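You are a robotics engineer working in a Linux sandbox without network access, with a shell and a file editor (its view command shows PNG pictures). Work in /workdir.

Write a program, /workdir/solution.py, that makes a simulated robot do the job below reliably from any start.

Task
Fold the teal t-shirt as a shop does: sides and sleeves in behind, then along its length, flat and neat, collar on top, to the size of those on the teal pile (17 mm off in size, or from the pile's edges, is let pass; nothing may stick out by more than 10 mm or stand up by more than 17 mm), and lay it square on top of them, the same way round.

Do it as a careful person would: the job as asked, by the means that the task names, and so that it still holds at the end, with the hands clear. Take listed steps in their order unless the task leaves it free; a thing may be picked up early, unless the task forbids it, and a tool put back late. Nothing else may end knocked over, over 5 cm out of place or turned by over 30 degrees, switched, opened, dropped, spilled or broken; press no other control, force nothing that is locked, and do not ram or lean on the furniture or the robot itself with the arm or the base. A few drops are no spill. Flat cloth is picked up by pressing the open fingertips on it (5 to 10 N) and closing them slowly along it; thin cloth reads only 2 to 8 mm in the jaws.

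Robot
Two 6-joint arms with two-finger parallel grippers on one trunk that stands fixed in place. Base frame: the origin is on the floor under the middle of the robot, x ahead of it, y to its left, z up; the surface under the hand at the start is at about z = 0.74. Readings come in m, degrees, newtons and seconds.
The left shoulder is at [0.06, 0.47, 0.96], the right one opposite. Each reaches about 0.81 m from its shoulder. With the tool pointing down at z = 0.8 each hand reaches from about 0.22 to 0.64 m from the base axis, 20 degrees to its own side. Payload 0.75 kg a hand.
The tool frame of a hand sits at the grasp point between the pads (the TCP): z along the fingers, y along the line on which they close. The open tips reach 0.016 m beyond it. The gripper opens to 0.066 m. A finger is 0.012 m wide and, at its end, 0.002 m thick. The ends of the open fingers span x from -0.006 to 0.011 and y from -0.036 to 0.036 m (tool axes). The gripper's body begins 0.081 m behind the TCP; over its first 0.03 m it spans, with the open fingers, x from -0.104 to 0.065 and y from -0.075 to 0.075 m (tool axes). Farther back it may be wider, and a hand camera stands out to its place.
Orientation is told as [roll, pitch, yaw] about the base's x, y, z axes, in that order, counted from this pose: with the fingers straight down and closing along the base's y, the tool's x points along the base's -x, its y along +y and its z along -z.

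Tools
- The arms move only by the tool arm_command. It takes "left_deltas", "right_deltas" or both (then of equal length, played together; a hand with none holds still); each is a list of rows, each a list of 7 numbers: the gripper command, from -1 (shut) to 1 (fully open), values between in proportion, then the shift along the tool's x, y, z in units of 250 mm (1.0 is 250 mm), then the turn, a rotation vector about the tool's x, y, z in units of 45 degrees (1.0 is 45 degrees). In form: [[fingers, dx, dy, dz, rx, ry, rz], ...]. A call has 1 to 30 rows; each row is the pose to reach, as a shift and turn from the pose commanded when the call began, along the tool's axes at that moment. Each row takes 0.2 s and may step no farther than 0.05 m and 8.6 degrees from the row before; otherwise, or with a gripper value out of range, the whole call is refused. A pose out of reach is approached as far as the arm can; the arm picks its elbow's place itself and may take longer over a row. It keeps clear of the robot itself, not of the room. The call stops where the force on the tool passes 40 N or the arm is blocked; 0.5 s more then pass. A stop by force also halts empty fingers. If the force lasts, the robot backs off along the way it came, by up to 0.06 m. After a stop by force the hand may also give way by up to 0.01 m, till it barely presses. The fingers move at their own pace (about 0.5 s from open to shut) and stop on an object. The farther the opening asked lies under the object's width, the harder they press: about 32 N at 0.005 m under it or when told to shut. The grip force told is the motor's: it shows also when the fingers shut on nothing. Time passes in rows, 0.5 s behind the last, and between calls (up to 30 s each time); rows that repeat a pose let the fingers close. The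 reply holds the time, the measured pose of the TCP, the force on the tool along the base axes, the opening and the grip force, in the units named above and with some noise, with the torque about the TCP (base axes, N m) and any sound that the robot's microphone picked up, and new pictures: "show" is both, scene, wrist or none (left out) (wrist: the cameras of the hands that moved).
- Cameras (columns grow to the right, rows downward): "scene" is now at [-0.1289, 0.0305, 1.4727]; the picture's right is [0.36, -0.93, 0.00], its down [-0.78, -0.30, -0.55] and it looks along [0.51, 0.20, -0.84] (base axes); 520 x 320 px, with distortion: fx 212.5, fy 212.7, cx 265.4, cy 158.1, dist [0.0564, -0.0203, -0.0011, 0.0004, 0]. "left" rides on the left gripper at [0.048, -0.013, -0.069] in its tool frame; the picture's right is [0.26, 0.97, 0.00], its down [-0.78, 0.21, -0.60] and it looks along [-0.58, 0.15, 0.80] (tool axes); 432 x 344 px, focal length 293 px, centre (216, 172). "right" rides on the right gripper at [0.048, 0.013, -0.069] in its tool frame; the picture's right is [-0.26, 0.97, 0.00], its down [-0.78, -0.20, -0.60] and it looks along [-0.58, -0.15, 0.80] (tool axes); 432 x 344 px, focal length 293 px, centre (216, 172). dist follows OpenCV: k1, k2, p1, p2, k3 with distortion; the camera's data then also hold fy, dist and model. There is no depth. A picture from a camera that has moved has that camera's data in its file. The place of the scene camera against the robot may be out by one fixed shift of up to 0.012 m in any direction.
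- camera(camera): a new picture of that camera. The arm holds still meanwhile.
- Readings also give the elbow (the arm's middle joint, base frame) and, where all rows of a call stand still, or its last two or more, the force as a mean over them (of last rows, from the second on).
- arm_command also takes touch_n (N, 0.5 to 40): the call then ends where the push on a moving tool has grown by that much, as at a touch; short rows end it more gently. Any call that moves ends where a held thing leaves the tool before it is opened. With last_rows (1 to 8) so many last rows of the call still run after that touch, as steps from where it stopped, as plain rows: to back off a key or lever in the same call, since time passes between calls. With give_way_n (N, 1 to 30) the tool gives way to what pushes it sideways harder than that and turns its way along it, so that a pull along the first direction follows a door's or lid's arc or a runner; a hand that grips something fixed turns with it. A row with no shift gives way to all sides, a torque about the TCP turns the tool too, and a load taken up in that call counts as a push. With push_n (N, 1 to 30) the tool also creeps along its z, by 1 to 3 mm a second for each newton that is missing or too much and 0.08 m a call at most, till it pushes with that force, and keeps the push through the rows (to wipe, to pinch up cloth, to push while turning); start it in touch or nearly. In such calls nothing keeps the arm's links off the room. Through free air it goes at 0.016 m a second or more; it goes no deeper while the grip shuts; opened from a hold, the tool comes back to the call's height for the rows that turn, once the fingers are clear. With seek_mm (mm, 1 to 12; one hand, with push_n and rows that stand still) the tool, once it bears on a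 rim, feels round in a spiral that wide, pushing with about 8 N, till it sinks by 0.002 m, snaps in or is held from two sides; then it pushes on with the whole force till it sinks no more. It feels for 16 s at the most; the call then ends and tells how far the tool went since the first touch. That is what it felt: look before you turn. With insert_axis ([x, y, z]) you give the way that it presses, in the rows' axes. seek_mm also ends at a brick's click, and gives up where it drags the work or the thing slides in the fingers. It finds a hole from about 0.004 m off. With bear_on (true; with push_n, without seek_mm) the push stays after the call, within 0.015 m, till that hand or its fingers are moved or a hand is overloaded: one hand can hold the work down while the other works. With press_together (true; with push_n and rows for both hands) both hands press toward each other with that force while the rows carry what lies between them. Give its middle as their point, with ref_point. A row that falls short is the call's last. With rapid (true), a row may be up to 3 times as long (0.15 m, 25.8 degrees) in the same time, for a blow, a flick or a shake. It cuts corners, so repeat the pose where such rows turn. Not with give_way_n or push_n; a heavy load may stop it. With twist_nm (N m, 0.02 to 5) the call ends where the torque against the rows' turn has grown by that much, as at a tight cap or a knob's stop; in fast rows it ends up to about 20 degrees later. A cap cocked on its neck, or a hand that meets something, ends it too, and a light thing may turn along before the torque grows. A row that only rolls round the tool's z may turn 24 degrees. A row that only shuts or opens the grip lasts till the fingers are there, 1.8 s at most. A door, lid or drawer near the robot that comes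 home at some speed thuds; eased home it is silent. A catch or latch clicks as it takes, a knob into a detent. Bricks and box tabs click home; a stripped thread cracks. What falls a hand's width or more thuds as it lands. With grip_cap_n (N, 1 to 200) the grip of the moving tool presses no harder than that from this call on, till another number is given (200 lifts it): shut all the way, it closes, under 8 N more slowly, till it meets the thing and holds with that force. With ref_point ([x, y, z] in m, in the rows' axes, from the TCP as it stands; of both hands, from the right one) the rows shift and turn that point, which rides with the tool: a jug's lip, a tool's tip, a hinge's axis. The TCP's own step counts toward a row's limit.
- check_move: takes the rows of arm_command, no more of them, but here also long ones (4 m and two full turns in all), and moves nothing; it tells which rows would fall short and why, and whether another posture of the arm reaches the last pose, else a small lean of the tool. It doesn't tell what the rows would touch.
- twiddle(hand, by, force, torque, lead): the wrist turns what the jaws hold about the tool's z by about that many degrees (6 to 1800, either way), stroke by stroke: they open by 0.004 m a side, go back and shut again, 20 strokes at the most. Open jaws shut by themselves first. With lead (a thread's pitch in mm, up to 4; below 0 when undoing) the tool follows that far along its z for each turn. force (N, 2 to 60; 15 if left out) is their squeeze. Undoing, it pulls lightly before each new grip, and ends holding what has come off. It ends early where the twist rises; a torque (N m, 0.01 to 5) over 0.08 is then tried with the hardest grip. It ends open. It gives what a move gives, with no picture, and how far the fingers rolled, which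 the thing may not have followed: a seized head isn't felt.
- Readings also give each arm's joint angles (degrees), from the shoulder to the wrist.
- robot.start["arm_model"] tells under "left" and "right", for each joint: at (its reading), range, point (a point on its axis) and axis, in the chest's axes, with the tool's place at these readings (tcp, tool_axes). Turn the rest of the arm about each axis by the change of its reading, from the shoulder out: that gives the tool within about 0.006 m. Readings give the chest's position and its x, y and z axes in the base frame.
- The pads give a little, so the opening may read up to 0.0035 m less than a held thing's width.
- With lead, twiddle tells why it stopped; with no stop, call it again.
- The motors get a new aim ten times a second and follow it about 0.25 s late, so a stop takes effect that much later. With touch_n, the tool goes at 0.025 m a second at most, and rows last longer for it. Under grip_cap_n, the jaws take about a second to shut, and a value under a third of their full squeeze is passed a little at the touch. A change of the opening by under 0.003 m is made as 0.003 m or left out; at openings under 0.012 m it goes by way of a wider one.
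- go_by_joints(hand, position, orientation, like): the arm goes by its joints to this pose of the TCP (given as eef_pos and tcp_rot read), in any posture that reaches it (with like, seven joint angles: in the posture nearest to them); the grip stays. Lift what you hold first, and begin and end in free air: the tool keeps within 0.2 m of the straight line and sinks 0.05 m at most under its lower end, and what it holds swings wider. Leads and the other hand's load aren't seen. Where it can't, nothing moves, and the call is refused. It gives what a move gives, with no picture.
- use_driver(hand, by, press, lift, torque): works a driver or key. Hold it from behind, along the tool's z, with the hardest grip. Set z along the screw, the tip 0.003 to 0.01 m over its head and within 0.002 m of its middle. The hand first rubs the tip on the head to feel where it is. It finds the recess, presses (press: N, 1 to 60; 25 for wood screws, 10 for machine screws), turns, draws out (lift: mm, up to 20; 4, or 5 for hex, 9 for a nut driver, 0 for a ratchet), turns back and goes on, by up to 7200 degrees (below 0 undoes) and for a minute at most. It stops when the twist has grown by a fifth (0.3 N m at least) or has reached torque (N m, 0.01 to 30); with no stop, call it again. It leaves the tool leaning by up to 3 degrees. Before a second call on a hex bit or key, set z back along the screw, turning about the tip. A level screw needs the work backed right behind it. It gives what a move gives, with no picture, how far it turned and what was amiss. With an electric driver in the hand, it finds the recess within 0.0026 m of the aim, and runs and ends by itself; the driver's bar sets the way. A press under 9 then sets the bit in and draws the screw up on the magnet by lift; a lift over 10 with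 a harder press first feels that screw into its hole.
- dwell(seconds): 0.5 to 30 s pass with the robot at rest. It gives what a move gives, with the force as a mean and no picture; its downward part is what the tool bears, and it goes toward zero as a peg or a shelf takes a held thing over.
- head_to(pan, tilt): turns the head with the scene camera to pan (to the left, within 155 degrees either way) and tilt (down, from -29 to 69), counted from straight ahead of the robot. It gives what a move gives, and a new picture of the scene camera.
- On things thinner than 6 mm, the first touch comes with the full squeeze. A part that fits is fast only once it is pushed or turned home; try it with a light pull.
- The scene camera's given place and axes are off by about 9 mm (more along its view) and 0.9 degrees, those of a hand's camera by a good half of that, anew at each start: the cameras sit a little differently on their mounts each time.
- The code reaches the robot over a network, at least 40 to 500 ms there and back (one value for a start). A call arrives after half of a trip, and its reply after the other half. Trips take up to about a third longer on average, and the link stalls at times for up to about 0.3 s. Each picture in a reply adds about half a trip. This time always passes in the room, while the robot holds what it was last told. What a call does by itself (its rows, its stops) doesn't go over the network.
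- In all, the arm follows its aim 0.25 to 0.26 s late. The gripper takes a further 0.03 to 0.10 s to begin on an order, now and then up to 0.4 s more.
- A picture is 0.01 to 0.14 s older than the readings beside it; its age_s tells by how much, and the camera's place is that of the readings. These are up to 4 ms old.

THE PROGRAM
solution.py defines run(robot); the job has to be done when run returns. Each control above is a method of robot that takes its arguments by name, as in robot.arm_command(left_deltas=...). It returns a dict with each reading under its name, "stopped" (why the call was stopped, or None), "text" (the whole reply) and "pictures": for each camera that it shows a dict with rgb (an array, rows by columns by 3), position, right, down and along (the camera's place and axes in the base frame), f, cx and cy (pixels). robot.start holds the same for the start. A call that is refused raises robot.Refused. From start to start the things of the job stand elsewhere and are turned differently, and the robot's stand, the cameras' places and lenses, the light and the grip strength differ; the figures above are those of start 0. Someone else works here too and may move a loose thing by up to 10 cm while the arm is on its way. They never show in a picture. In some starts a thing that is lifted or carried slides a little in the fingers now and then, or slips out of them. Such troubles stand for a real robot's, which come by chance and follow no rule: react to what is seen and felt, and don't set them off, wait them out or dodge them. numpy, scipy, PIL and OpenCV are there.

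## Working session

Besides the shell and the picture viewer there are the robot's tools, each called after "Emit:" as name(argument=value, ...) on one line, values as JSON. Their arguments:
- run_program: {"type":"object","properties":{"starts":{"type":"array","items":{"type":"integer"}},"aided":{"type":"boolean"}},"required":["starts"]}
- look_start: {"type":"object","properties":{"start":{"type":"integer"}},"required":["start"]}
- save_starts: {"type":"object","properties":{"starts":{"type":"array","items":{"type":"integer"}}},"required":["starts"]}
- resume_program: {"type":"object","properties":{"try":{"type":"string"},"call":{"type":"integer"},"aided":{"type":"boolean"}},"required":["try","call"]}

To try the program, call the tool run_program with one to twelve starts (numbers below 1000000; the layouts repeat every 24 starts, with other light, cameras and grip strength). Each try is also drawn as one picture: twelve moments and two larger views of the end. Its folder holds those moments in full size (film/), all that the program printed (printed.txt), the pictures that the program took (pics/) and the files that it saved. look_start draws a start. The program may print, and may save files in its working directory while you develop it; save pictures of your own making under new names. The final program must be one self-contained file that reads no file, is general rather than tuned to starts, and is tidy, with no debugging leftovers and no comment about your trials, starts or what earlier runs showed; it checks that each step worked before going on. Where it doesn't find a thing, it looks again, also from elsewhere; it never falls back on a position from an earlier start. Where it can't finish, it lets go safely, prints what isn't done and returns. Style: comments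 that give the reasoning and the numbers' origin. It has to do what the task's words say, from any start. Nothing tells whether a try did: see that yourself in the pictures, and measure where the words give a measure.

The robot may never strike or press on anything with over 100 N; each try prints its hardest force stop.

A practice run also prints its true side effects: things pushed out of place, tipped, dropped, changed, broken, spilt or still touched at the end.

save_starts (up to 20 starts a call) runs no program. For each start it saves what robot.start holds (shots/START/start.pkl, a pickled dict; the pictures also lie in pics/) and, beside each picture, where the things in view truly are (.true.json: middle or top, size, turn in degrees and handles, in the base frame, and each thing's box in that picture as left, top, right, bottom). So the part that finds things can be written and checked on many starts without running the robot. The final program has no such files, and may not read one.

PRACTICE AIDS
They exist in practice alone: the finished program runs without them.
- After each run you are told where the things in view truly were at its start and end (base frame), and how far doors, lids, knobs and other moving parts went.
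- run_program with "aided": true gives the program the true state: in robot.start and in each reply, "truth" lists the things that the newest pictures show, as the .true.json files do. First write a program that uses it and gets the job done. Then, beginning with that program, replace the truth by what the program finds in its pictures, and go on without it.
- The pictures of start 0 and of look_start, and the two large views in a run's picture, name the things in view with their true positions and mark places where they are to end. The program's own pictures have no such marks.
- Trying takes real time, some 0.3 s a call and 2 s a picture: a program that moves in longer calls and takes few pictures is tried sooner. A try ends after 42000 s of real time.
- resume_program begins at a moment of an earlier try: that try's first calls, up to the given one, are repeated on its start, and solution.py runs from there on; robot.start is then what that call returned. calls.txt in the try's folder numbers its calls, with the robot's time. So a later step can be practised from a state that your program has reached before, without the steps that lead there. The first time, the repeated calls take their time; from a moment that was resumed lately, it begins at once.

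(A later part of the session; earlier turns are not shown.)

```bash
cd /workdir && sed -n 1,430p src/c_job.py
```

```text
# ---------------------------------------------------------------- places and sizes

# The goods' sizes: a shirt of the pile, the pile of three, and the loose shirt when it lies flat.
PILE_WIDTH, PILE_LENGTH, PILE_HEIGHT = 0.189, 0.229, 0.062
HALF_BODY, SHIRT_LENGTH = 0.1625, 0.44
# The folds, each at the cuffs and at the hem. They are round, and relax by some 20 mm in all when the
# shirt is turned over. The strip tapers, so that its hem half will lie hidden under its collar half.
NEAR_FOLD = 0.09, 0.082         # from the shirt's middle
STRIP = 0.157, 0.14             # from the near fold to the far one
HEM_SHORT = 0.016               # the hem ends this far short of the collar's tips
# Where the hands let go, from the pile's near end (along, across, turn): the crease bulges 33 mm
# behind the fingertips, and the shirt, which is thicker at one side, settles a little to the right.
LAY = 0.033, 0.003, 0.5
NEAREST = 0.222                 # low, upright fingers meet the robot's body at x = 0.21
CLEAR = 0.045                   # twice what the fingertips may lie from where they are read and seen
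HEAD = -15, 47                  # pan and tilt that take in all that the arms reach
TABLE_GRID = grid_round((0.56, -0.2), (0.36, 0.65), 0.002)
# The right hand's camera in its tool frame, from the robot's description.
RIGHT_CAMERA = np.array([0.048, 0.013, -0.069])
RIGHT_CAMERA_AXES = np.array([[-0.26, 0.97, 0.0], [-0.78, -0.2, -0.6], [-0.58, -0.15, 0.8]])

# A corner to pinch: where the scene camera sees it, the direction in which it is the outermost bit,
# the way from it to the middle of the grip, the direction of the outer finger, how the hand stands,
# its opening, the height of the outline, the most that the jaws may read, and the corner's shape.
Corner = namedtuple('Corner', 'place outward inset outer yaw pitch roll opening height thickest shape',
                    defaults=[0.0, 0.0, 0.04, 0.004, 0.02, 'pointed'])


class Frame(namedtuple('Frame', 'origin along')):
    """A level frame; `across` points to the left of `along`."""

    @property
    def across(self):
        return left_of(self.along)

    def at(self, along, across):
        return self.origin + along * self.along + across * self.across

    def of(self, points):
        return (np.asarray(points)[..., :2] - self.origin) @ np.column_stack([self.along, self.across])

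    def turn_to(self, other):
        return wrap(heading(other.along) - heading(self.along))

    def way_to(self, other):
        """What `moved` takes to arrive at the other frame."""
        return (*self.of(other.origin), self.turn_to(other))

    def near(self, other, distance, degrees):
        return np.linalg.norm(self.origin - other.origin) < distance and abs(self.turn_to(other)) < degrees

    def moved(self, along, across=0.0, turn=0.0):
        return Frame(self.at(along, across), direction(heading(self.along) + turn))

    def toward(self, other, share):
        return Frame(self.origin + (other.origin - self.origin) * share,
                     direction(heading(self.along) + self.turn_to(other) * share))

    def rim(self, outline, side, places):
        """How far the outline reaches to the left (side 1) or right (side -1) at these places along the frame."""
        along, across = self.of(outline).T
        return np.array([np.max(side * across[np.abs(along - place) < 0.005], initial=0.0) for place in places])


# Where the shirt is drawn to for its folds: from the collar, toward the hem.
CROSSWISE = Frame(np.array([0.388, 0.36]), direction(-92))
# Side by side where both hands reach them: the folded shirt before it is turned over, and the pile.
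STAGE = Frame(np.array([0.36, 0.1]), direction(-15))
BENCH = Frame(np.array([0.375, -0.19]), direction(0))


# ---------------------------------------------------------------- the pile

def print_frame(hills, roughly=None):
    """The frame of a folded shirt, toward its collar, by its print; that direction may be roughly known.

    On the pile's shirts the hills lie 50 mm behind the middle and 4 mm to its left. They taper toward
    the collar, and their long axis is 1.9 degrees off the shirt's width.
    """
    middle = hills.mean(0)
    up = np.linalg.svd(hills - middle, full_matrices=False)[2][1]
    sense = np.sum(((hills - middle) @ up) ** 3) if roughly is None else up @ roughly
    return Frame(middle, direction(heading(np.sign(sense) * up) + 1.9)).moved(0.05, -0.004)


def folded_shirts(view, grid, height, roughly=None):
    """The frame and the outline of each shirt in view that lies folded with its print on top."""
    # The print may cut an outline into pieces.
    pieces = [piece for piece in view.patches(grid, height) if area(piece) > 0.002]
    outlines = [np.concatenate([other for other in pieces if np.linalg.norm(other.mean(0) - piece.mean(0)) < 0.17])
                for piece in pieces]
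    return [(print_frame(hills, roughly), outline) for outline in outlines if area(outline) > 0.015
            for hills in white_hills(view, outline, height)]


def pile_corners(pile, margin=0.0):
    return np.array([pile.at(end * (PILE_LENGTH / 2 + margin), side * (PILE_WIDTH / 2 + margin))
                     for end in (-1, 1) for side in (-1, 1)])


class Stroke(namedtuple('Stroke', 'pile side length bend')):
    """A push of the pile with the right hand's two open fingertips.

    It goes toward side (degrees from the pile's collar) and turns the pile by bend (degrees a metre).
    """

    def frame(self, gone):
        """The pile's middle and the direction of the push, when the stroke has gone this far."""
        turn = self.bend * gone
        return self.pile.moved(0, 0, self.side + turn / 2).moved(gone, 0, turn / 2)

    def end(self):
        return self.frame(self.length).moved(0, 0, -self.side)

    def pusher(self, gone, clear=0.0):
        """To bend the pile's way, the push has to pass its middle by the curvature times its half depth squared.

        The fingers widen upward; pitched, only their tips touch. From behind the wrist has less room for that.
        """
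        frame = self.frame(gone)
        depth, pitch = (PILE_WIDTH / 2, 26) if self.side else (PILE_LENGTH / 2, 18)
        place = frame.at(-depth - clear, -depth ** 2 * math.radians(self.bend))
        return Pose(over(place, 0.011), pitched(heading(frame.along), pitch))

    def possible(self, margin):
        """Within reach, over the table (its near edge lies at x < 0.225) and clear of the robot.

        The wrist meets the robot's body at x = 0.21; that body ends at y = -0.7.
        """
        for gone, clear in (0, CLEAR), (0, 0), (self.length, 0):
            tip, axes, _ = self.pusher(gone, clear)
            span, _, bend, turn = posture('right', tip, axes)
            if min(0.625 + clear - span, tip[0] - 0.245, max(tip[0] - WRIST * axes[0, 2] - 0.21, -0.7 - tip[1]),
                   0.002 * (126 - bend), 0.002 * (172 - abs(turn))) < margin:
                return False
        return True


def way_home(pile, home, most=4, margin=0.0, bound=np.inf):
    """The best of the ways of up to so many strokes that bring the pile home: its cost and its strokes.

    The cost is the miss in metres, with 30 degrees as 4 cm, and 7 mm or more for each stroke; ways
    that cost more than bound are of no interest. The pile stays on the fingers round a bend of 400
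    degrees a metre. It ends some 15 mm from where a stroke should take it, so later ones need that room.
    """
    distance = np.linalg.norm(pile.origin - home.origin)
    best = math.hypot(distance, pile.turn_to(home) * 0.04 / 30), []
    if not most or max(0.007 * math.ceil(distance / 0.24), distance - 0.24 * most) > min(bound, best[0]):
        return best
    for side in -90, 0, 90:
        ahead = pile.moved(0, 0, side).of(home.origin)[0]
        lengths = {min(distance, longest) for longest in (0.24, 0.14, 0.07)[:most] if ahead > 0.02}
        if not margin and abs(ahead) < 0.07:
            lengths |= {0.05, 0.1}      # to turn the pile, the first stroke may also take it beyond home
        for length in sorted(lengths, reverse=True):
            for turn in 0, -13, 13, -26, 26, -39, 39:
                stroke = Stroke(pile, side, length, turn / length)
                price = 0.007 + 0.004 * (stroke.bend / 400) ** 2
                if abs(stroke.bend) < 400 and stroke.possible(margin):
                    cost, rest = way_home(stroke.end(), home, most - 1, 0.015, min(bound, best[0]) - price)
                    if cost + price < best[0]:
                        best = cost + price, [stroke, *rest]
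    return best


# ---------------------------------------------------------------- the job

class Job:
    def __init__(self, robot):
        self.robot = robot
        self.arms = Arms(robot)
        self.correction = {camera: np.zeros(6) for camera in ('scene', *HANDS)}
        self.pile = self.home = None
        self.laid = None        # once the shirt lies on the pile: the way from the frame of its print to the pile's
        self.way = []           # the stations through which the cloth was carried since it was pinched

    # ---- looking

    def view(self, camera):
        return View(self.arms.reading['pictures'][camera], self.correction[camera])

    def look_down(self, frame, height):
        """The right hand's view from straight above; from 0.4 m, a folded shirt fits between the open fingers."""
        aimed = np.column_stack([np.append(frame.along, 0), np.append(-frame.across, 0), -UP])
        axes = aimed @ Rotation.from_matrix(RIGHT_CAMERA_AXES).as_matrix()
        station = {'right': Pose(over(frame.origin, height + 0.4) - axes @ (RIGHT_CAMERA - TIP * UP), axes, OPEN)}
        self.arms.move(station, station)
        self.arms.move(self.against_trail(station), show='wrist')
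        return self.view('right')

    def stand_back(self, *before, hands=HANDS):
        """Takes the hands up and aside, where they hide neither the shirt nor the pile."""
        aside = {h: Pose(np.array([0.3, 0.45 * SIDE[h], 1.12]), pitched(-20 * SIDE[h], 25), OPEN) for h in hands}
        if self.arms.move(*before, aside, show='scene'):
            return
        for hand in hands:
            self.arms.free(hand, aside[hand])
        self.arms.move(aside, show='scene')

    def turn_head(self, pan=0, tilt=0):
        self.arms.reading = self.robot.head_to(pan=HEAD[0] + pan, tilt=HEAD[1] + tilt)
        return self.view('scene')

    def seek(self, what, find):
        """What find makes of the newest scene picture; failing that, of new ones from here and from other sides."""
        found = find(self.view('scene'))
        for pan, tilt in (0, 0), (-25, 0), (25, 5), (-45, -10), (0, 15):
            if found is not None:
                break
            found = find(self.turn_head(pan, tilt))
            self.turn_head()
        if found is None:
            raise Trouble(what + ' is not in view')
        return found

    def shirt(self, height=0.005):
        """The outline of the loose shirt: the largest teal patch beside the pile."""
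        pile = np.array([over(corner, z) for corner in pile_corners(self.pile, 0.02) for z in (0, PILE_HEIGHT)])
        return self.seek('the shirt', lambda view: next(
            (patch for patch in view.patches(TABLE_GRID, height, pile) if area(patch) > 0.008), None))

    def calibrate(self):
        """Finds how the cameras sit, by showing them the shut fingertips at places all over the table."""
        self.stand_back()
        empty = self.turn_head()
        tips, pixels, close_ups = [], [], {hand: [] for hand in HANDS}
        for places in (((0.27, 0.22), (0.27, -0.15)), ((0.42, 0.2), (0.45, -0.2)), ((0.58, 0.15), (0.6, -0.2)),
                       ((0.55, 0.03), (0.66, -0.42)), ((0.27, 0.05), (0.6, -0.6))):
            station = {h: reaching(h, over(place, 0.12), pitched(-70 * SIDE[h], 30), gap=0.0)
                       for h, place in zip(HANDS, places)}
            self.arms.move(station, station, show='both')
            for hand in HANDS:
                close_ups[hand].append(self.arms.reading['pictures'][hand])
                pixel = fingertip_pixel(self.view('scene'), empty, self.arms.pose(hand))
                if pixel is not None:
                    tips.append(visible_tip(self.arms.pose(hand)))
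                    pixels.append(pixel)
        if tips:
            self.correction['scene'] = scene_correction(empty.picture, np.array(tips), np.array(pixels))
        for hand in HANDS:
            self.correction[hand] = wrist_correction(close_ups[hand], self.arms.pose(hand))
        self.stand_back()

    def folded(self, height, near=None):
        """The frame of the folded shirt nearest to a frame, or else of the one that is best centred on its print."""
        def find(view):
            found = folded_shirts(view, TABLE_GRID, height, near and near.along)
            misses = [np.linalg.norm(frame.origin - (near.origin if near else outline.mean(0)))
                      for frame, outline in found]
            return found[np.argmin(misses)][0] if found and min(misses) < (0.3 if near else 0.05) else None
        return self.seek('a folded shirt with its print on top', find)

    def find_pile(self, near=None):
        """The print lies 3 mm under the pile's highest point, and 26 mm over it on the freshly folded shirt."""
        if self.laid is None:
            self.pile = self.folded(PILE_HEIGHT - 0.003, near)
        else:
            self.pile = self.folded(PILE_HEIGHT + 0.026, near).moved(*self.laid)

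    def track_pile(self):
        """Looks for the pile anew; where someone else has put it meanwhile is its new place."""
        before = self.pile
        self.find_pile(before)
        if not self.pile.near(before, 0.015, 8):
            self.home = Frame(self.home.origin + self.pile.origin - before.origin,
                              direction(heading(self.home.along) + before.turn_to(self.pile)))

    def corner_close_up(self, hand, corner):
        """The corner as the hand's own camera sees it, or None."""
        window = 0.05 if corner.shape == 'rounded' else 0.035
        patches = self.view(hand).patches(grid_round(corner.place, 0.07, 0.001), corner.height)
        if corner.shape == 'rounded':
            # The pile may stand close by: only the patch that the corner belongs to counts.
            inside = tuple(corner.place - 0.03 * corner.outward)
            patches = sorted(patches, key=lambda p: cv2.pointPolygonTest(p.astype(np.float32), inside, True))[-1:]
        near = [p[np.linalg.norm(p - corner.place, axis=1) < window] for p in patches]
        if not any(len(p) for p in near):
            return None
        near = np.concatenate(near)
        if corner.shape == 'rounded':
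            sides = [direction(heading(corner.outward) + turn) for turn in (-45, 45)]
            found = sum((near @ side).max() * side for side in sides)
        else:
            # A rolled-up cuff ends bluntly: take the middle of that end.
            found = farthest(near, corner.outward, 0.008 if corner.shape == 'rolled' else 0.002)
        return found if np.linalg.norm(found - corner.place) < window - 0.004 else None

    def body_frame(self, outline):
        """The frame of the crosswise shirt, by its far side seam, with the origin at the collar; and its length."""
        hem = farthest(outline, direction(-45))
        point, normal = edge(outline, AHEAD, hem + [0, 0.11], 0.09)
        frame = Frame(point - HALF_BODY * normal, -left_of(normal))
        ends = frame.of(outline)[:, 0]
        return frame.moved(ends.min()), np.ptp(ends)

    def near_fold_frame(self):
        """The crosswise shirt's outline, and a frame in the middle of its near fold that points to the hem."""
        outline = self.shirt()
        point, normal = edge(outline, -AHEAD, (outline.min(0) + outline.max(0)) / 2, 0.18)
        return outline, Frame(point, left_of(normal))

    def rectangle(self, along, reach, height=0.006):
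        """The folded shirt's frame, length and width; along is roughly its long direction."""
        outline = self.shirt(height)
        (left, left_normal), (right, right_normal) = (edge(outline, side * left_of(along), outline.mean(0), reach)
                                                      for side in (1, -1))
        frame = Frame((left + right) / 2, -left_of(unit(left_normal - right_normal)))
        ends = frame.of(outline)[:, 0]
        return frame.moved((ends.min() + ends.max()) / 2), np.ptp(ends), (left - right) @ frame.across

    def half_folded(self):
        """Whether the shirt lies flat on its face, with a straight fold near the robot and the far sleeve out."""
        outline = self.shirt()
        frame, length = self.body_frame(outline)
        cuff = frame.of(farthest(outline, unit(frame.across - 0.35 * frame.along)))
        fold = frame.rim(outline, -1, np.arange(0.02, 0.41, 0.02))
        neckline = outline[np.linalg.norm(outline - frame.origin, axis=1) < 0.045]
        # On the flat shirt the cuff lies 0.11 m from the collar's tips and 0.245 m from the middle,
        # and the neckline dips by 11 mm; a collar that is folded over shows no dip.
        return (abs(length - SHIRT_LENGTH) < 0.02 and np.linalg.norm(cuff - (0.11, 0.245)) < 0.045
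                and dent(outline, neckline) > 0.0045
                and 0.03 < fold.min() and fold.max() < 0.115 and fold[-8:].mean() > NEAR_FOLD[1] - 0.028
                and printed_area(self.view('scene'), outline, 0.005) < 0.001)

    def strip(self):
        """The frame of the shirt with both sides folded in, from the collar toward the hem."""
        frame, length, _ = self.rectangle(direction(-90), 0.17)
        if abs(length - SHIRT_LENGTH) > 0.04 or np.ptp(frame.of(self.shirt())[:, 1]) > STRIP[0] + 0.06:
            raise Trouble('the sides do not lie folded in')
        return frame.moved(-length / 2)

    def strip_astray(self):
        """The left arm meets the robot's body when it reaches for the hem at less than x = 0.28."""
        return farthest(self.shirt(), direction(-135))[0] < 0.3 or not self.strip().near(CROSSWISE, 0.06, 8)

    def packet(self, along):
        """The frame (toward the crease) and the length of the folded shirt while it lies face down."""
        frame, length, width = self.rectangle(along, 0.08, 0.015)
        if abs(length - PILE_LENGTH) > 0.045 or abs(width - PILE_WIDTH) > 0.045:
            raise Trouble('the shirt does not lie folded')
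        return frame, length

    def from_above(self, height):
        """The frame and the outline of the pile's top shirt, as the right hand sees them from straight above."""
        for aside in 0, 0.02, -0.02:
            view = self.look_down(self.pile.moved(0, aside, -90), PILE_HEIGHT)
            self.stand_back(hands=('right',))
            grid = grid_round(self.pile.origin, 0.18, 0.001)
            for frame, outline in folded_shirts(view, grid, height, self.pile.along):
                if frame.near(self.pile, 0.08, 20):
                    return frame, outline
        raise Trouble('the pile has no neat shirt on top')

    # ---- handling

    def pinch(self, corners, hover=0.035, via=()):
        """Pinches corners off the table, {hand: Corner}, and tells where they lay; a hand that misses aims anew."""
        arms = self.arms
        corners, places = dict(corners), {}
        self.way = []

        def grip_axes(hand, place):
            """The wrist leans outward, so that the outer finger bears on the table; each try leans anew."""
            corner = corners[hand]
            roll = corner.roll + (0, 4, -3, 7)[tried]
            return pressing(hand, over(place, 0.002), corner.yaw, corner.pitch, corner.outer, roll)

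        def above(height):
            return {h: Pose(over(c.place + c.inset, height), grip_axes(h, c.place + c.inset), OPEN)
                    for h, c in corners.items()}
        for tried in range(4):
            approach = [] if tried else [*via, above(hover + 0.04)]
            if not arms.move(*approach, above(hover + 0.007), show='wrist'):
                raise Trouble('a corner cannot be reached')
            for hand, corner in corners.items():
                places[hand] = self.corner_close_up(hand, corner)
                if places[hand] is None:
                    raise Trouble('a corner is not where it was seen')
                corners[hand] = corner._replace(place=places[hand])
            # The soft joints trail their aim by millimetres: take that out on the way down, twice.
            for height in 0.024, 0.011:
                station = {}
                for hand, corner in corners.items():
                    aim = over(corner.place + corner.inset, height) - self.trail(hand)
                    axes = grip_axes(hand, aim[:2])
                    # Pressing goes on along the fingers, by about 8 mm.
                    station[hand] = Pose(aim - np.append(0.008 * axes[:2, 2], 0), axes, corner.opening)
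                if not arms.move(station):
                    raise Trouble('a corner cannot be reached')
            # Press with 6 to 8 N, then close along the table; a hair's shift in each row keeps it to its 0.2 s.
            closing = [{h: Pose(p.tip + 0.0006 * (i % 2 == 0) * p.axes[:, 0], p.axes, share * p.gap)
                        for h, p in station.items()} for i, share in enumerate((0.6, 0.2, 0, 0, 0))]
            arms.move(*[station] * 5, *closing, push_n=min(6 + tried, 8), show='both')
            for hand, corner in list(corners.items()):
                if not arms.holds(hand) or arms.gap(hand) < 0.0008:
                    corners[hand] = corner._replace(inset=corner.inset - 0.005 * corner.outer)
                elif arms.gap(hand) > corner.thickest and tried < 2:
                    corners[hand] = corner._replace(inset=corner.inset + 0.004 * corner.outer)
                else:
                    del corners[hand]
            if not corners:
                return places
            # Opening wide on the table would drag the cloth along.
            arms.move(*({h: Pose(arms.aim[h].tip + rise * UP, arms.aim[h].axes, 0.013) for h in corners}
                        for rise in (0.01, 0.04)))
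        raise Trouble('the cloth does not come into the fingers')

    def carry(self, *stations, **options):
        """Moves with cloth in the hands and checks that it is still there."""
        self.way += [{h: self.arms.aim[h] for h in stations[0]}, *stations]
        done = self.arms.move(*stations, **options)
        if not all(self.arms.holds(hand) for hand in stations[0]):
            raise Trouble('the cloth slipped out of the fingers')
        if not done:
            raise Trouble('a move was cut short')

    def trail(self, hand):
        """How far the soft joints now trail their aim; a tenth is left, so as not to overshoot."""
        return 0.9 * (self.arms.tip(hand) - self.arms.aim[hand].tip)

    def against_trail(self, station):
        return {h: reaching(h, p.tip - self.trail(h), p.axes, gap=p.gap) for h, p in station.items()}

    def let_go(self, **sweeps):
        """Opens a little, brushes each hand's pinched end flat by its sweep, and stands back."""
        self.way = []
        held = dict(self.arms.aim)

        def off(share, rise, gap=None, aside=0.0):
```

```bash
cd /workdir && sed -n 430,870p src/c_job.py
```

```text
        def off(share, rise, gap=None, aside=0.0):
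            shifts = {h: np.append(sweeps.get(h, np.zeros(2)) * share + [0, aside * SIDE[h]], rise) for h in held}
            return {h: reaching(h, p.tip + shifts[h], p.axes, gap=gap) for h, p in held.items()}
        self.stand_back(off(0, 0.001, 0.012), off(0.5, 0.002, 0.025), off(1, 0.004), off(1, 0.07),
                        off(1, 0.14, aside=0.06))

    def glide(self, stations, push, step):
        """Presses the fingertips down where they stand, and slides them through the stations."""
        return self.arms.move(*[stations[0]] * 8, *stations, stations[-1], step=step, push_n=push, show='both')

    def press(self, stations, push, step):
        """Glides through the stations; the hands come and go 5 cm over the pile with the shirt on it."""
        high = max(0.09, TABLE + 0.15 - min(pose.tip[2] for pose in stations[0].values()))
        if self.arms.move(raised(stations[0], high), stations[0]):
            self.glide(stations, push, step)
        last = {hand: self.arms.aim[hand] for hand in stations[0]}
        self.stand_back(raised(last, 0.03), raised(last, high), hands=tuple(last))

    def slide(self, start, goal, height, push, hands=HANDS, skew=0, part=0.012):
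        """Presses shut fingers on a thing and slides it from one frame to another.

        Two hands stand side by side, askew by this angle. They lean apart to clear each other, so
        pressing brings their tips together; parting them by as much keeps cloth taut.
        """
        pair = len(hands) - 1
        stations = []
        for share in np.linspace(0, 1, 6):
            frame, half = start.toward(goal, share).moved(0, 0, skew), 0.065 + part * min(1, 2.5 * share)
            stations.append({h: reaching(h, over(frame.at(0, pair * SIDE[h] * half), height),
                                         pitched(heading(frame.along)), 18 * pair, 0.0) for h in hands})
        self.press(stations, push, 0.03)

    def drag_pile(self, goal):
        """Pressed on with 10 N, the pile's loose shirts slide as one."""
        self.slide(self.pile, goal, PILE_HEIGHT + 0.012, 10, ('right',))
        self.find_pile(goal)

    def push_pile(self, stroke):
        """The fingertips come down well clear of the pile, push it, and leave by the way they came."""
        poses = [stroke.pusher(0, CLEAR), stroke.pusher(0, CLEAR / 2),
                 *map(stroke.pusher, np.linspace(0, stroke.length, 2 + int(stroke.length / 0.04)))]
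        way = [{'right': reaching('right', pose.tip, pose.axes, gap=OPEN)} for pose in poses]
        done = self.arms.move(raised(way[0], 0.14), way[0])
        if stroke.side:
            done = done and self.glide(way, 3, 0.015)
        else:
            # Gliding away from the robot, the fingertips would dig into the table, so here they skim it.
            done = done and all(self.arms.move(self.against_trail(station), step=0.015) for station in way[1:])
        way_out = way[-2::-1] if done else [{'right': self.arms.aim['right']}]
        self.stand_back(*(raised(station, 0.015) for station in way_out), raised(way_out[-1], 0.14), hands=('right',))
        self.find_pile(stroke.end())

    def put_down(self):
        """After a mishap: takes what is still held back the way it came, and lets go."""
        if self.way and any(self.arms.holds(hand) for hand in HANDS):
            reached = np.argmin([sum(np.linalg.norm(p.tip - self.arms.tip(h)) for h, p in station.items())
                                 for station in self.way])
            self.arms.move(*({h: reaching(h, p.tip + 0.02 * UP, p.axes) for h, p in station.items()}
                             for station in self.way[reached::-1]), step=0.035)
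        self.let_go()

    def attempt(self, step, tries=3):
        """Does a step; after a mishap it puts the cloth down and begins the step again with a new look."""
        for left in reversed(range(tries)):
            try:
                self.track_pile()
                return step()
            except Trouble:
                self.put_down()
                if not left:
                    raise

    # ---- from the heap to the first fold

    def survey(self):
        """Finds the pile, and slides it aside where it stands in the way of the hem, which will reach y = -0.22."""
        self.calibrate()
        self.find_pile()
        self.home = self.pile
        overlap = pile_corners(self.pile)[:, 1].max() + 0.22
        if overlap > 0:
            self.drag_pile(Frame(self.pile.origin - [0, overlap + 0.015], self.pile.along))

    def spread(self):
        """Lifts the heap by its outermost bits, the sleeves, shakes it out and draws it onto the table."""
        heap = self.shirt(0.01)
        corners = {}
        # The right hand bites less deep, since a corner of the hem lies 40 mm inside that sleeve's end.
        for hand, way, inset, opening in ('left', 140, 0.018, 0.055), ('right', -100, 0.014, 0.046):
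            place = farthest(heap, direction(way))
            inward = unit(heap.mean(0) - place)
            corners[hand] = Corner(place, direction(way), inset * inward, -inward, bearing(hand, place),
                                   pitch=14, opening=opening)
        self.pinch(corners, hover=0.06)

        def apart(half, height, pitch=50, yaw=50, middle=(0.458, 0.0), turn=0):
            return {h: reaching(h, over(middle + SIDE[h] * half * direction(90 + turn), height),
                                pitched(turn - SIDE[h] * yaw, pitch)) for h in HANDS}
        # Held by its cuffs, the shirt is taut at 0.216 m to each side.
        off = {h: Pose(self.arms.tip(h) + [0, 0.01 * SIDE[h], 0.09], self.arms.aim[h].axes) for h in HANDS}
        self.carry(off, apart(0.18, 0.42), apart(0.216, 0.42))
        if self.arms.tip('left')[1] - self.arms.tip('right')[1] < 2 * 0.216 - 0.02:
            raise Trouble('the hands hold more than the sleeves')
        shakes = [apart(0.206, 0.5), apart(0.186, 0.36)] * 2
        self.carry(*shakes, apart(0.206, 0.42), apart(0.216, 0.42), step=0.149, turn=25, rapid=True)
        # Aslant, so that the right cuff ends within reach of the left hand and the hem within that of the right one.
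        self.carry(apart(0.214, 0.33, 58, 35, (0.66, 0.0), -15), apart(0.218, 0.055, 20, 50, (0.432, 0.06), -15),
                   apart(0.219, 0.017, 15, 50, (0.359, 0.079), -15))
        self.let_go()

    def pinch_open_side(self):
        """Takes the right cuff and hem corner of the shirt that lies spread, hem away from the robot."""
        outline = self.shirt()
        hem, other_end = farthest(outline, direction(-52)), farthest(outline, direction(28))
        if abs(np.linalg.norm(other_end - hem) - 2 * HALF_BODY) > 0.03:
            raise Trouble('the shirt did not come open')
        leftward = unit(other_end - hem)
        ahead = -left_of(leftward)
        # The sleeve points away from a place by the armpit.
        outward = unit(farthest(outline, -leftward) - (hem - 0.22 * ahead + 0.05 * leftward))
        cuff = farthest(outline, outward)
        self.pinch({'left': Corner(cuff, outward, -0.003 * outward, outward, bearing('left', cuff), pitch=14, roll=7,
                                   opening=0.034, height=0.008, thickest=0.0045, shape='rolled'),
                    'right': Corner(hem, unit(ahead - leftward), 0.007 * leftward - 0.014 * ahead, -leftward, 20)},
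                   via=[{'left': reaching('left', over((0.30, 0.0), 0.16), pitched(-60), 15),
                         'right': reaching('right', over((0.52, -0.2), 0.16), pitched(25), 15)}])
        self.carry({h: Pose(self.arms.tip(h) + 0.055 * UP, self.arms.aim[h].axes) for h in HANDS},
                   {'left': reaching('left', over((0.31, 0.03), 0.24), pitched(-66), 25),
                    'right': reaching('right', over((0.56, -0.14), 0.18), pitched(0), 25)}, step=0.045)

    def pinch_far_side(self):
        """Takes the far cuff and hem corner of the shirt that lies crosswise, collar to the left."""
        outline, frame = self.near_fold_frame()
        along, across, yaw = frame.along, frame.across, heading(frame.along)
        to_cuff, to_hem = unit(across - 0.35 * along), unit(across + along)
        cuff, hem = farthest(outline, to_cuff), farthest(outline[frame.of(outline)[:, 0] > 0.1], to_hem)
        self.pinch({'left': Corner(cuff, to_cuff, -0.008 * to_cuff, to_cuff, yaw + 20, roll=3, opening=0.034,
                                   thickest=0.0045),
                    'right': Corner(hem, to_hem, -0.007 * across - 0.014 * along, across, yaw, roll=2)})

    def lay_crosswise(self):
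        """Hangs the shirt by one side's cuff and hem corner and draws it across the table, toward the robot."""
        def hanging(x, y, height, lean, hem_lower, hem_ahead=0.0, span=0.285):
            half = math.sqrt(span ** 2 - hem_lower ** 2) / 2
            return {'left': reaching('left', over((x, y + half), height), pitched(-75), lean),
                    'right': reaching('right', over((x + hem_ahead, y - half), height - hem_lower), pitched(-60), lean)}
        # The cuff lies 83 mm farther out than the hem, so it hangs straight with the hem that much lower.
        self.carry(hanging(0.46, 0.01, 0.4, 25, 0.083, 0.03), hanging(0.5, 0.01, 0.52, 45, 0.083), step=0.045)
        # Tilted toward the collar, it lets shoulders that still lie over the back fall open. The lower
        # cuff hangs 0.49 m below the hand, and must not touch the table until it is farthest out.
        self.carry(hanging(0.5, 0.01, 0.51, 45, 0.04), hanging(0.695, 0.02, 0.505, 70, 0.04),
                   hanging(0.7, 0.02, 0.46, 70, 0.04), step=0.042)
        self.carry(hanging(0.507, 0.015, 0.32, 25, 0.045, 0.025, 0.3), hanging(0.28, 0.01, 0.19, 0, 0.072, 0.025, 0.32),
                   step=0.04, show='scene')

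    def fold_near_side(self):
        """Lays the side that still hangs from the hands over onto the shirt's back."""
        middle = (self.arms.tip('left') + self.arms.tip('right'))[:2] / 2
        point, normal = edge(self.shirt(), AHEAD, middle + [0.22, -0.06], 0.08)
        frame = Frame(point - HALF_BODY * normal, -left_of(normal))
        frame = frame.moved(frame.of(middle)[0])
        # The grips lie 20 mm inside the cloth's edges, and 0.315 m apart along the shirt.
        (fold, hem_fold), cuff, hem = NEAR_FOLD, 0.225, 0.142
        slant = (fold - hem_fold) / 0.22

        def sides(at_cuff, at_hem, lean=0):
            """Each hand's place is given across the shirt and over the table."""
            hem_at = np.maximum(frame.at(0.1575 - slant * (at_hem[0] + hem), at_hem[0]), (NEAREST, -np.inf))
            return {'left': reaching('left', over(frame.at(-0.1575, at_cuff[0]), at_cuff[1]), pitched(-90)),
                    'right': reaching('right', over(hem_at, at_hem[1]), leaned(pitched(-80), frame.across, lean))}
        # The hem is first drawn out nearly flat: any slack in it would fold twice.
        self.carry(sides((-fold - 0.03, cuff - fold - 0.003), (-hem + 0.015, 0.04)),
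                   sides((-fold - 0.015, cuff - fold), (-hem_fold - 0.005, hem - hem_fold + 0.012)),
                   sides((-fold + 0.04, 0.8 * (cuff - fold)), (-hem_fold + 0.025, hem - hem_fold), 7),
                   sides((cuff - 2 * fold, 0.016), (hem - 2 * hem_fold, 0.016), 16), step=0.03, show='both')
        self.let_go(left=0.012 * frame.across, right=0.018 * frame.across)

    def smooth(self, frame, length, goal=CROSSWISE):
        """Presses on both ends of the shirt, pulls its pleats out and brings it to where the hands reach all over."""
        # A pull off the middle would bend the shirt. At the collar, the bare back lies between the
        # neckline, 20 mm from the tips, and the folded sleeve, 55 mm from them.
        def pressed(frame, length):
            return {'left': Pose(over(frame.at(0.036, 0.01), 0.014), pitched(-50), 0.0),
                    'right': Pose(over(frame.at(length - 0.06, 0.012), 0.014), pitched(50), 0.0)}
        # The soft arms take up 25 mm of the pull.
        self.press([pressed(frame, length), pressed(goal, SHIRT_LENGTH + 0.025)], 6, 0.015)

    def fold_first_side(self):
        """Gets from the heap to a shirt that lies crosswise on its face with its near side folded in.

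        A shirt that comes to lie badly is hung up anew by its far side, which also turns it over.
        """
        crosswise = False
        for _ in range(5):
            try:
                if crosswise:
                    self.attempt(self.pinch_far_side)
                    self.carry({h: reaching(h, self.arms.tip(h) + [-0.03, 0, 0.12], self.arms.aim[h].axes)
                                for h in HANDS})
                else:
                    self.attempt(self.spread)
                    self.attempt(self.pinch_open_side, 2)
                self.lay_crosswise()
                self.fold_near_side()
                self.smooth(*self.body_frame(self.shirt()))
                crosswise = True
                if self.half_folded():
                    return
            except Trouble:
                crosswise = False
                self.put_down()
        raise Trouble('the shirt does not come to lie flat')

    # ---- the other folds

    def fold_far_side(self):
        """Folds the far side and its sleeve in, so that a strip as wide as the pile is left."""
        frame, length = self.body_frame(self.shirt())
        if not frame.near(CROSSWISE, 0.06, 8):
            self.smooth(frame, length)
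        self.pinch_far_side()
        _, frame = self.near_fold_frame()
        along, across, yaw = frame.along, frame.across, heading(frame.along)
        (cuff_along, cuff), (hem_along, hem) = (frame.of(self.arms.tip(hand)) for hand in HANDS)
        fold, hem_fold = STRIP
        cuff_end, hem_end = 2 * fold - cuff, 2 * hem_fold - hem
        # Where a fold runs aslant of the shirt, what is folded over it also shifts along the shirt.
        cuff_slant = (NEAR_FOLD[0] - NEAR_FOLD[1]) / 0.315
        hem_slant = cuff_slant + (fold - hem_fold - NEAR_FOLD[0] + NEAR_FOLD[1]) / 0.22

        def sides(at_cuff, at_hem, turn, lean):
            """Each hand's place is given across the shirt and over the table; leaning, the fingers lay it flat."""
            left = over(frame.at(cuff_along - cuff_slant * (cuff - at_cuff[0]), at_cuff[0]), at_cuff[1])
            right = over(frame.at(hem_along - hem_slant * (hem - at_hem[0]), at_hem[0]), at_hem[1])
            return {'left': reaching('left', left, leaned(pitched(yaw + turn), -across, min(lean, 12))),
                    'right': reaching('right', right, leaned(pitched(yaw + lean / 2), -across, lean))}
        self.carry(sides((cuff - 0.04, 0.055), (hem - 0.012, 0.035), 15, 0),
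                   sides((hem_fold + 0.01, 0.11), (hem_fold + 0.005, 0.072), 0, 0),
                   sides((cuff_end + 0.07, 0.08), (hem_end + 0.035, 0.058), -5, 8), step=0.035)
        # The hands stop short and go on by what the strip is still too wide: a fold moves half as far as its edge.
        # They stay over the layers below, so as not to drag them. The round folds bulge by 11 mm in all.
        rest, middle = 0.025, np.arange(-0.05, 0.07, 0.02)
        for _ in range(3):
            station = sides((cuff_end + rest, 0.022), (hem_end + rest, 0.022), -6, 16)
            self.carry(self.against_trail(station), step=0.03, show='both')
            outline = self.shirt(0.008)
            width = np.median(frame.rim(outline, 1, middle) + frame.rim(outline, -1, middle))
            excess = width - 0.011 - np.interp(0, (cuff_along, hem_along), STRIP)
            if excess < 0.003:
                break
            rest -= min(2 * excess, 0.04)
        self.let_go(left=-0.03 * unit(across + 0.3 * along), right=-0.02 * across)

    def fold_length(self):
        """Lays the hem half over the sleeves, so that they stay in when the shirt is turned over."""
        if self.strip_astray():
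            self.smooth(self.strip(), SHIRT_LENGTH, CROSSWISE.moved(0, 0, 3))
        outline, strip = self.shirt(), self.strip()

        def near_edge(outline):
            """The frame of the strip's near edge at the sleeves, and the frame of its middle there."""
            middle = strip.moved(strip.of(outline)[:, 0].min() + 0.1)
            point, normal = edge(outline, -strip.across, middle.origin, 0.06)
            return Frame(point, left_of(normal)), middle
        # The hanging hem half will hide the far edge, so the near one has to tell where the middle is.
        edge_to_middle = Frame.way_to(*near_edge(outline))
        # The left hand reaches only the near corner, and only aslant; pitched, the hands also clear each other.
        corners = {}
        for hand, pitch in zip(HANDS, (29, -10)):
            aside, yaw = -SIDE[hand] * strip.across, heading(strip.along) + 90 - 35 * SIDE[hand]
            outward = unit(strip.along + aside)
            corners[hand] = Corner(farthest(outline, outward), outward, -0.01 * (strip.along + aside),
                                   direction(yaw - 90), yaw, pitch, roll=7)
        places = self.pinch(corners, via=[{h: Pose(over(c.place + [0, 0.1 * SIDE[h]], 0.16), pitched(c.yaw, c.pitch))
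                                           for h, c in corners.items()}])
        left, right = (strip.of(self.arms.tip(hand)) for hand in HANDS)
        start, (askew, half) = (left + right) / 2, (right - left) / 2
        # The hem reaches beyond the grips by their distance from it and by the 19 mm that the pinch gathered.
        end = HEM_SHORT + np.mean([strip.of(place)[0] for place in places.values()]) - start[0] + 0.019

        def hem(frame, along, height, slope, leans):
            """The grip that is nearer the hem's edge leads in the cloth's own direction, or the strip hangs askew."""
            ahead, up = askew * direction(slope)
            return {h: reaching(h, over(frame.at(along - SIDE[h] * ahead, -SIDE[h] * (half + 0.003)),
                                        height - SIDE[h] * up),
                                leaned(pitched(corners[h].yaw, corners[h].pitch), -SIDE[h] * frame.along, lean))
                    for h, lean in zip(HANDS, leans)}
        # The hands share too little room for the whole fold, so they first draw the strip on, to y = -0.195.
        grip = strip.moved(*start)
        self.carry(hem(grip, 0.02, 0.1, 50, (8, 0)), step=0.035)
        self.carry(self.against_trail(hem(grip, grip.origin[1] + 0.195, 0.225, 75, (18, 0))), step=0.035, show='both')
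        outline = self.shirt()
        collar = near_edge(outline)[0].moved(*edge_to_middle)
        # The hands stay as far off the strip's middle as they gripped it; the hem falls 3 mm outward.
        collar = collar.moved(collar.of(outline)[:, 0].min(), 0.8 * start[1] - 0.003)
        self.carry(hem(collar, end + 0.17, 0.22, 90, (12, 0)), hem(collar, end + 0.05, 0.095, 120, (4, 16)),
                   step=0.04, show='both')
        self.carry(self.against_trail(hem(collar, end, 0.032, 170, (0, 26))), step=0.03, show='both')
        self.let_go(left=-0.03 * collar.along, right=-0.03 * collar.along)

    # ---- onto the pile

    def stage(self):
        """Turns the folded shirt's collar end toward the robot; it lags the fingers by a twelfth of the turn."""
        shirt = self.packet(direction(-90))[0]
        for _ in range(3):
            lag = shirt.turn_to(STAGE) / 12
            self.slide(shirt, STAGE.moved(0, 0, lag), 0.03, 4, skew=min(40, 6 * lag))
            shirt = self.packet(STAGE.along)[0]
            if shirt.near(STAGE, 0.03, 10):
                return
        raise Trouble('the folded shirt does not slide')

    def true_up(self):
        """Pushes the pile's top shirt back where it has slipped off those below it to the left."""
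        pieces = self.view('scene').patches(grid_round(self.pile.origin, 0.25, 0.002), 2 / 3 * PILE_HEIGHT)
        slip = np.median(self.pile.rim(np.vstack([self.pile.origin, *pieces]), -1, (-0.05, 0, 0.05))) - PILE_WIDTH / 2
        # A neat pile reads up to 15 mm; the shirts' round edges make a slip look 15 mm less than it is.
        stroke = Stroke(self.pile, -90, slip + 0.025, 0)
        if slip > 0.022 and stroke.possible(0):
            self.push_pile(stroke)

    def fetch_pile(self):
        """Slides the pile onto the bench: one hand brings it within reach of both, and both turn it."""
        self.track_pile()
        for _ in range(14):
            way = BENCH.origin - self.pile.origin
            if way[1] > 0.03:
                # Short legs: even if the top shirt came along alone, its middle would stay over the others.
                leg = unit(way) * min(np.linalg.norm(way) + 0.01, 0.08)
                self.drag_pile(Frame(self.pile.origin + leg, self.pile.along))
            else:
                # The soft arms take up about 7 degrees of a turn.
                goal = BENCH.moved(0, 0, np.clip(2 * self.pile.turn_to(BENCH), -7, 7))
                self.slide(self.pile, goal, PILE_HEIGHT + 0.02, 6, part=0.006)
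                self.find_pile(goal)
            self.true_up()
            if self.pile.near(BENCH, 0.025, 8):
                return
        if not self.pile.near(BENCH, 0.045, 15):
            raise Trouble('the pile does not slide')

    def turn_onto_pile(self):
        """Takes the folded shirt by both ends of its crease, lets it hang and lays it face up on the pile."""
        shirt, length = self.packet(STAGE.along)
        # The hands lean apart. The left one has to lean far to reach the pile, and does so from the first.
        pitch = {'left': -28, 'right': -12}

        def holding(frame, along, half, height, lean=0):
            yaw = heading(frame.along)
            return {h: reaching(h, over(frame.at(along, half * SIDE[h]), height),
                                leaned(pitched(yaw + (90 - lean / 2) * SIDE[h], pitch[h]), -frame.along, lean))
                    for h in HANDS}
        self.pinch({h: Corner(shirt.at(length / 2 - 0.008, 0.09 * SIDE[h]), unit(SIDE[h] * shirt.across + shirt.along),
                              -0.008 * shirt.along - 0.02 * SIDE[h] * shirt.across, shirt.along,
                              heading(shirt.along) + 90 * SIDE[h], pitch[h], roll=4, opening=0.045, height=0.015,
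                              shape='rounded') for h in HANDS},
                   hover=0.075, via=[holding(shirt, 0.1, 0.1, 0.2)])
        left, right = (self.arms.tip(hand)[:2] for hand in HANDS)
        start, half = Frame((left + right) / 2, -left_of(unit(left - right))), np.linalg.norm(left - right) / 2
        # How far the grips seem off the shirt's middle is partly the camera's error: make up for 60 % of it.
        goal = self.pile.moved(-PILE_LENGTH / 2, 0.6 * shirt.of(start.origin)[1]).moved(*LAY)

        def at(along, height, lean):
            return holding(goal, along, half + 0.002, PILE_HEIGHT + height, lean)
        # Slowly, or the sides swing open.
        self.carry(holding(start, 0, half, 0.08), holding(start, 0, half + 0.002, 0.31), step=0.04)
        self.carry(at(0.2, 0.245, 18), step=0.016, show='both')
        # The collar end touches down at the pile's far end, and the rest is lowered toward the robot.
        # A hand that sags by 1 mm more than the other would shift that end by 1.5 mm.
        for along, height in (0.205, 0.205), (0.18, 0.175), (0.14, 0.135), (0.09, 0.095), (0.04, 0.06), (0, 0.024):
            self.carry(self.against_trail(at(along, height, 15 + 15 * along)), step=0.02, show='both')
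        self.let_go(left=-0.02 * goal.along, right=-0.02 * goal.along)

    def pat(self):
        """Presses the air out from under the shirt's thickest places: the shoulders, the sleeves and the crease."""
        def above(place, height):
            tip = over(self.pile.at(*place), PILE_HEIGHT + height)
            return {'right': reaching('right', tip, pitched(heading(self.pile.along)), gap=OPEN)}
        rows = (0.095, 0.022), (0.06, -0.04), (0.02, 0.03), (-0.035, -0.04), (-0.092, 0.04)
        places = [(along, side * across) for along, across in rows for side in (1, -1)]
        self.arms.move(above(places[0], 0.1))
        for place in places:
            self.arms.move(*(above(place, height) for height in (0.06, 0.008, 0.008, 0.07)), step=0.035)
        self.stand_back(hands=('right',))

    def lay_on_pile(self):
        """Lays the shirt on, and checks from above that it keeps within 17 mm of the pile's edges."""
        # From this far the hand's camera is off by centimetres, but by the same in each look.
        seen = self.pile.way_to(self.from_above(PILE_HEIGHT)[0])
        self.attempt(self.turn_onto_pile, 2)
        self.pat()
        self.laid = self.folded(PILE_HEIGHT + 0.026, self.pile).way_to(self.pile)
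        outline = self.pile.moved(*seen).of(self.from_above(PILE_HEIGHT + 0.013)[1])
        if np.max(np.abs(outline) - (PILE_LENGTH / 2, PILE_WIDTH / 2)) > 0.017:
            raise Trouble('the shirt does not lie square on the pile')

    def return_pile(self):
        """Pushes the pile back by its lowest shirt: pressing on top would slide the folded shirt off.

        It may end 5 cm and 30 degrees from its place; the aim is half of that.
        """
        for _ in range(9):
            strokes = [] if self.pile.near(self.home, 0.025, 15) else way_home(self.pile, self.home)[1]
            if not strokes:
                break
            self.push_pile(strokes[0])
        if not self.pile.near(self.home, 0.04, 25):
            raise Trouble('the pile is not back in its place')

    def give_up(self):
        """Lets go of the shirt and leaves the pile in its place."""
        self.put_down()
        if self.home is not None:
            self.track_pile()
            self.return_pile()


def run(robot):
    job = Job(robot)
    steps = [('finding the pile', job.survey),
             ('folding the first side in', job.fold_first_side),
             ('folding the second side in', lambda: job.attempt(job.fold_far_side, 2)),
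             ('folding the shirt along its length', lambda: job.attempt(job.fold_length, 2)),
             ('turning the folded shirt', job.stage),
             ('fetching the pile', job.fetch_pile),
             ('laying the shirt square on the pile', job.lay_on_pile),
             ('putting the pile back', job.return_pile)]
    # An outline that has no shape to speak of ends in an error of numpy's or OpenCV's.
    mishaps = Trouble, robot.Refused, ValueError, cv2.error
    try:
        while steps:
            steps[0][1]()
            del steps[0]
        print('Done: the shirt lies folded on the pile.')
    except mishaps as trouble:
        print(f'Stopped, since {trouble}. Not done: {", ".join(name for name, _ in steps[:-1] or steps)}.')
        try:
            job.give_up()
        except mishaps as trouble:
            print(f'The pile may not be in its place, since {trouble}.')
```

```bash
cd /workdir && cat src/z_dev.py; cat exp/p5.py; cat exp/w1.py
```

```text
# ======================= development harness (not part of the final program)
import inspect, pickle, time, os
LOGF = open('log.txt', 'w')
def say(*a): print(*[np.round(x, 4).tolist() if isinstance(x, np.ndarray) else x for x in a], file=LOGF, flush=True)
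def things(r):
    t = r.get('truth'); return (t['things'] if isinstance(t, dict) else t) or []
def true_shirt(r):
    t = [x for x in things(r) if x['name'] == 'teal t-shirt']; return t[0] if t else None
def variant(batch):
    for k in range(100):
        try: os.close(os.open(f'/tmp/variant_{batch}_{k}', os.O_CREAT | os.O_EXCL)); return k
        except FileExistsError: pass
class Tap:
    def __init__(s, robot):
        s.r = robot; s.start = robot.start; s.Refused = robot.Refused; s.t0 = time.time(); s.log = [('start', dict(robot.start), None)]; s.notes = []
    def __getattr__(s, name):
        def call(**kw):
            f = inspect.currentframe().f_back; names = []; arms = None
            while f and f.f_code.co_name not in ('run', 'core_run'):
                if f.f_code.co_name == 'move': arms = f.f_locals.get('self'); rows = f.f_locals['rows']; last = f.f_locals['last']
                elif not f.f_code.co_name.startswith(('<', 'wrapped')): names.append(f.f_code.co_name)
                f = f.f_back
            r = getattr(s.r, name)(**kw)
            hs = [h for h in HANDS if h + '_deltas' in kw]
            tag = '.'.join(names[::-1]) + ('!' if 'push_n' in kw else '') + ' ' + ('both' if len(hs) == 2 else hs[0] if hs else name)
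            s.log.append((tag, dict(r), {h: tuple(rows[h][last]) for h in hs} if arms else None))
            say(f"[{len(s.log)-1}] {tag} t={r.get('time_s')} real={time.time()-s.t0:.0f}", r.get('stopped') or '', [l for l in r['text'].split('\n') if 'reach' in l or 'sound' in l] or '')
            for h in hs:
                R = tool_axes(r[h + '_tcp_rot']); tip = np.array(r[h + '_eef_pos']) + TIP * R[:, 2]
                m = min(slack(h, p.tip, p.axes) for p in rows[h][1:])
                say('    ', h, 'tip', tip, r[h + '_tcp_rot'], 'err', np.round(1000 * (tip - rows[h][last].tip)).astype(int), 'F', r[h + '_contact_force'], 'gap', r[h + '_finger_gap'], f'!!slack {m:.3f}' if m < -0.002 else '', f"!!j7 {r[h+'_joint angles'][6]}" if abs(r[h+'_joint angles'][6])>168 else '')
            t = true_shirt(r)
            if t: say('     shirt', t['own_corners'], t['neck'], t['top_z'])
            return r
        return call
    def save(s):
        def small(p): return dict(p, rgb=cv2.imencode('.jpg', np.asarray(p['rgb'], np.uint8), [cv2.IMWRITE_JPEG_QUALITY, 96, cv2.IMWRITE_JPEG_SAMPLING_FACTOR, cv2.IMWRITE_JPEG_SAMPLING_FACTOR_444])[1])
        pickle.dump([(t, dict(r, pictures={k: small(p) for k, p in (r.get('pictures') or {}).items()}), c) for t, r, c in s.log], open('log.pkl', 'wb'))
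def load_log(path):
    L = pickle.load(open(path, 'rb'))
    for _, r, _ in L:
        for p in (r.get('pictures') or {}).values():
            if np.ndim(p['rgb']) < 3: p['rgb'] = cv2.imdecode(p['rgb'], cv2.IMREAD_COLOR)
    return L

import glob
def resumed(robot,run):
    for d in glob.glob(f'/workdir/runs/{run}_start*'):
        if f"t={robot.start['time_s']} " not in open(d+'/log.txt').read(): continue
        for i,(t,r,c) in enumerate(load_log(d+'/log.pkl')):
            if r['time_s']==robot.start['time_s'] and np.allclose(r['left_eef_pos'],robot.start['left_eef_pos'],atol=0.0006) and np.allclose(r['right_eef_pos'],robot.start['right_eef_pos'],atol=0.0006):
                j=Job(robot); j.correction,p=pickle.load(open(d+'/state.pkl','rb')); j.pile=Frame(*p)
                pickle.dump((j.correction,tuple(j.pile)),open('state.pkl','wb'))
                if c: j.arms.aim.update({h:Pose(*p) for h,p in c.items()})
                j.arms.reading=r
                return j,int(d.split('start')[-1]),t
def resumed_aside(robot,run):
    for d in glob.glob(f'/workdir/runs/{run}_start*'):
        T=open(d+'/log.txt').read(); k=T.find(f"t={robot.start['time_s']} ")
        if k<0 or 'stand_back' not in T[T.rfind('\n',0,k):k]: continue
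        j=Job(robot); j.correction,p=pickle.load(open(d+'/state.pkl','rb')); j.home=Frame(*pickle.load(open(d+'/home.pkl','rb')))
        x,y,h=map(float,re.findall(r'> folded -> F\((.*?),(.*?),(.*?)\)',T[:k])[-1]); j.pile=Frame(np.array([x,y]),direction(h))
        pickle.dump((j.correction,tuple(j.pile)),open('state.pkl','wb'))
        j.arms.aim={h: Pose(np.array([0.3, 0.45 * SIDE[h], 1.12]), pitched(-20 * SIDE[h], 25), OPEN) for h in HANDS}
        j.stand_back()
        return j,int(d.split('start')[-1])
def tell(j,tag=''):
    r=j.arms.reading; T=true_shirt(r); p=[x for x in things(r) if x['name'].startswith('fold') and x['centre'][2]>0.785]
    if T and p:
        f=Frame(np.array(p[0]['centre'][:2]),direction(p[0]['yaw']+90)); c=np.array(T['corners'])
        say('TELL',tag,p[0]['centre'],p[0]['yaw'],np.round(1000*np.c_[f.of(c),c[:,2]-0.802]).astype(int).tolist(),T['top_z'])
def slabs(j,tag):
    S=sorted([x for x in things(j.arms.reading) if x['name'].startswith('fold')],key=lambda x:-x['centre'][2])
    say('SLABS',tag,[(x['centre'][0],x['centre'][1],x['yaw']+90) for x in S])
def scan(j,place,height=0.02,back=True):
    axes = pitched(bearing('right', place) - 150, -37)
    camera = axes @ np.array([0.048, 0.013, -0.069 - TIP]); side=np.append(axes[:2,1],0)
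    for k in (-1,1):
        st={'right': Pose(over(place, height + 0.33) - camera+0.04*k*side+0.03*np.append(unit(axes[:2,0]),0)*-1, axes, OPEN)}
        j.arms.move(st,st,st,show='wrist')
    if back: j.stand_back()
def _spy(name):
    f=getattr(Job,name)
    def wrapped(self,*a,**k):
        r=f(self,*a,**k); say('  >',name,*[x for x in a if isinstance(x,str)],*([a[1].place] if name=='corner_close_up' else []),'->',short(r)); return r
    setattr(Job,name,wrapped)
def short(r):
    if isinstance(r,Frame): return f"F({r.origin[0]:.3f},{r.origin[1]:.3f},{heading(r.along):.1f})"
    if isinstance(r,tuple): return ' '.join(short(x) for x in r)
    return str(np.round(r,4)) if isinstance(r,(float,np.ndarray)) else str(r)
for n in ('corner_close_up','rectangle','body_frame','folded','half_folded'): _spy(n)
def _mishap(self,*a): Exception.__init__(self,*a); say('MISHAP',inspect.currentframe().f_back.f_code.co_name,*a)
Trouble.__init__=_mishap
def _after(name,g):
    f=getattr(Job,name)
    def wrapped(self,*a,**k):
        r=f(self,*a,**k); g(self); return r
    setattr(Job,name,wrapped)
def _keep(j): pickle.dump((j.correction,tuple(j.pile)),open('state.pkl','wb')); pickle.dump(tuple(j.home),open('home.pkl','wb')); say('HOME',short(j.home)); slabs(j,'start')
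_after('survey',_keep)
_after('fetch_pile',lambda j:slabs(j,'fetched'))
_after('turn_onto_pile',lambda j:tell(j,'laid'))
_after('pat',lambda j:tell(j,'patted'))
_after('return_pile',lambda j:(slabs(j,'home'),tell(j,'end')))
def rep(j):
    T=true_shirt(j.arms.reading); f=inspect.currentframe().f_back.f_back
    if not T or f.f_code.co_name!='turn_onto_pile': return
    l,r=(j.arms.tip(h) for h in HANDS); m=(l+r)/2; f=Frame(m[:2],-left_of(unit((l-r)[:2])))
    say('REP',*[f"{nm} {np.round(1000*np.r_[f.of(p),p[2]-m[2]]).astype(int)}" for nm,p in zip(('h0','h1','c0','c1','neck'),T['own_corners']+[T['neck']])],'tilt',round(1000*(l-r)[2]),'span',round(1000*np.linalg.norm(l-r)),'head',round(heading(f.along),1))
_after('carry',rep); _after('pinch',rep)
_way=way_home
def way_home(pile,home,most=4,margin=0.0,bound=np.inf):
    r=_way(pile,home,most,margin,bound)
    if not margin: say('PLAN',short(pile),round(r[0],3),[(s.side,round(s.length,3),round(s.bend*s.length),short(s.end())) for s in r[1]])
    return r
whole=run
def run(robot):
    t=Tap(robot)
    try: job(t)
    except Trouble as e: say('TROUBLE',e); print('TROUBLE',e)
    finally: t.save()
def _peek(f,h):
    def g(j): j.look_down(f,h); j.stand_back()
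    return g
_after('fold_far_side',_peek(Frame(np.array([0.37,0.12]),direction(0)),0.0))
_after('stage',_peek(STAGE,0.02))
def job(robot):
    say('variant 0'); whole(robot)
def job(robot):
    j,s=resumed_aside(robot,'089'); v=variant('w1'); say('variant',v)
    j.from_above(PILE_HEIGHT); j.track_pile()
    j.turn_onto_pile(); j.from_above(PILE_HEIGHT+0.013)
```

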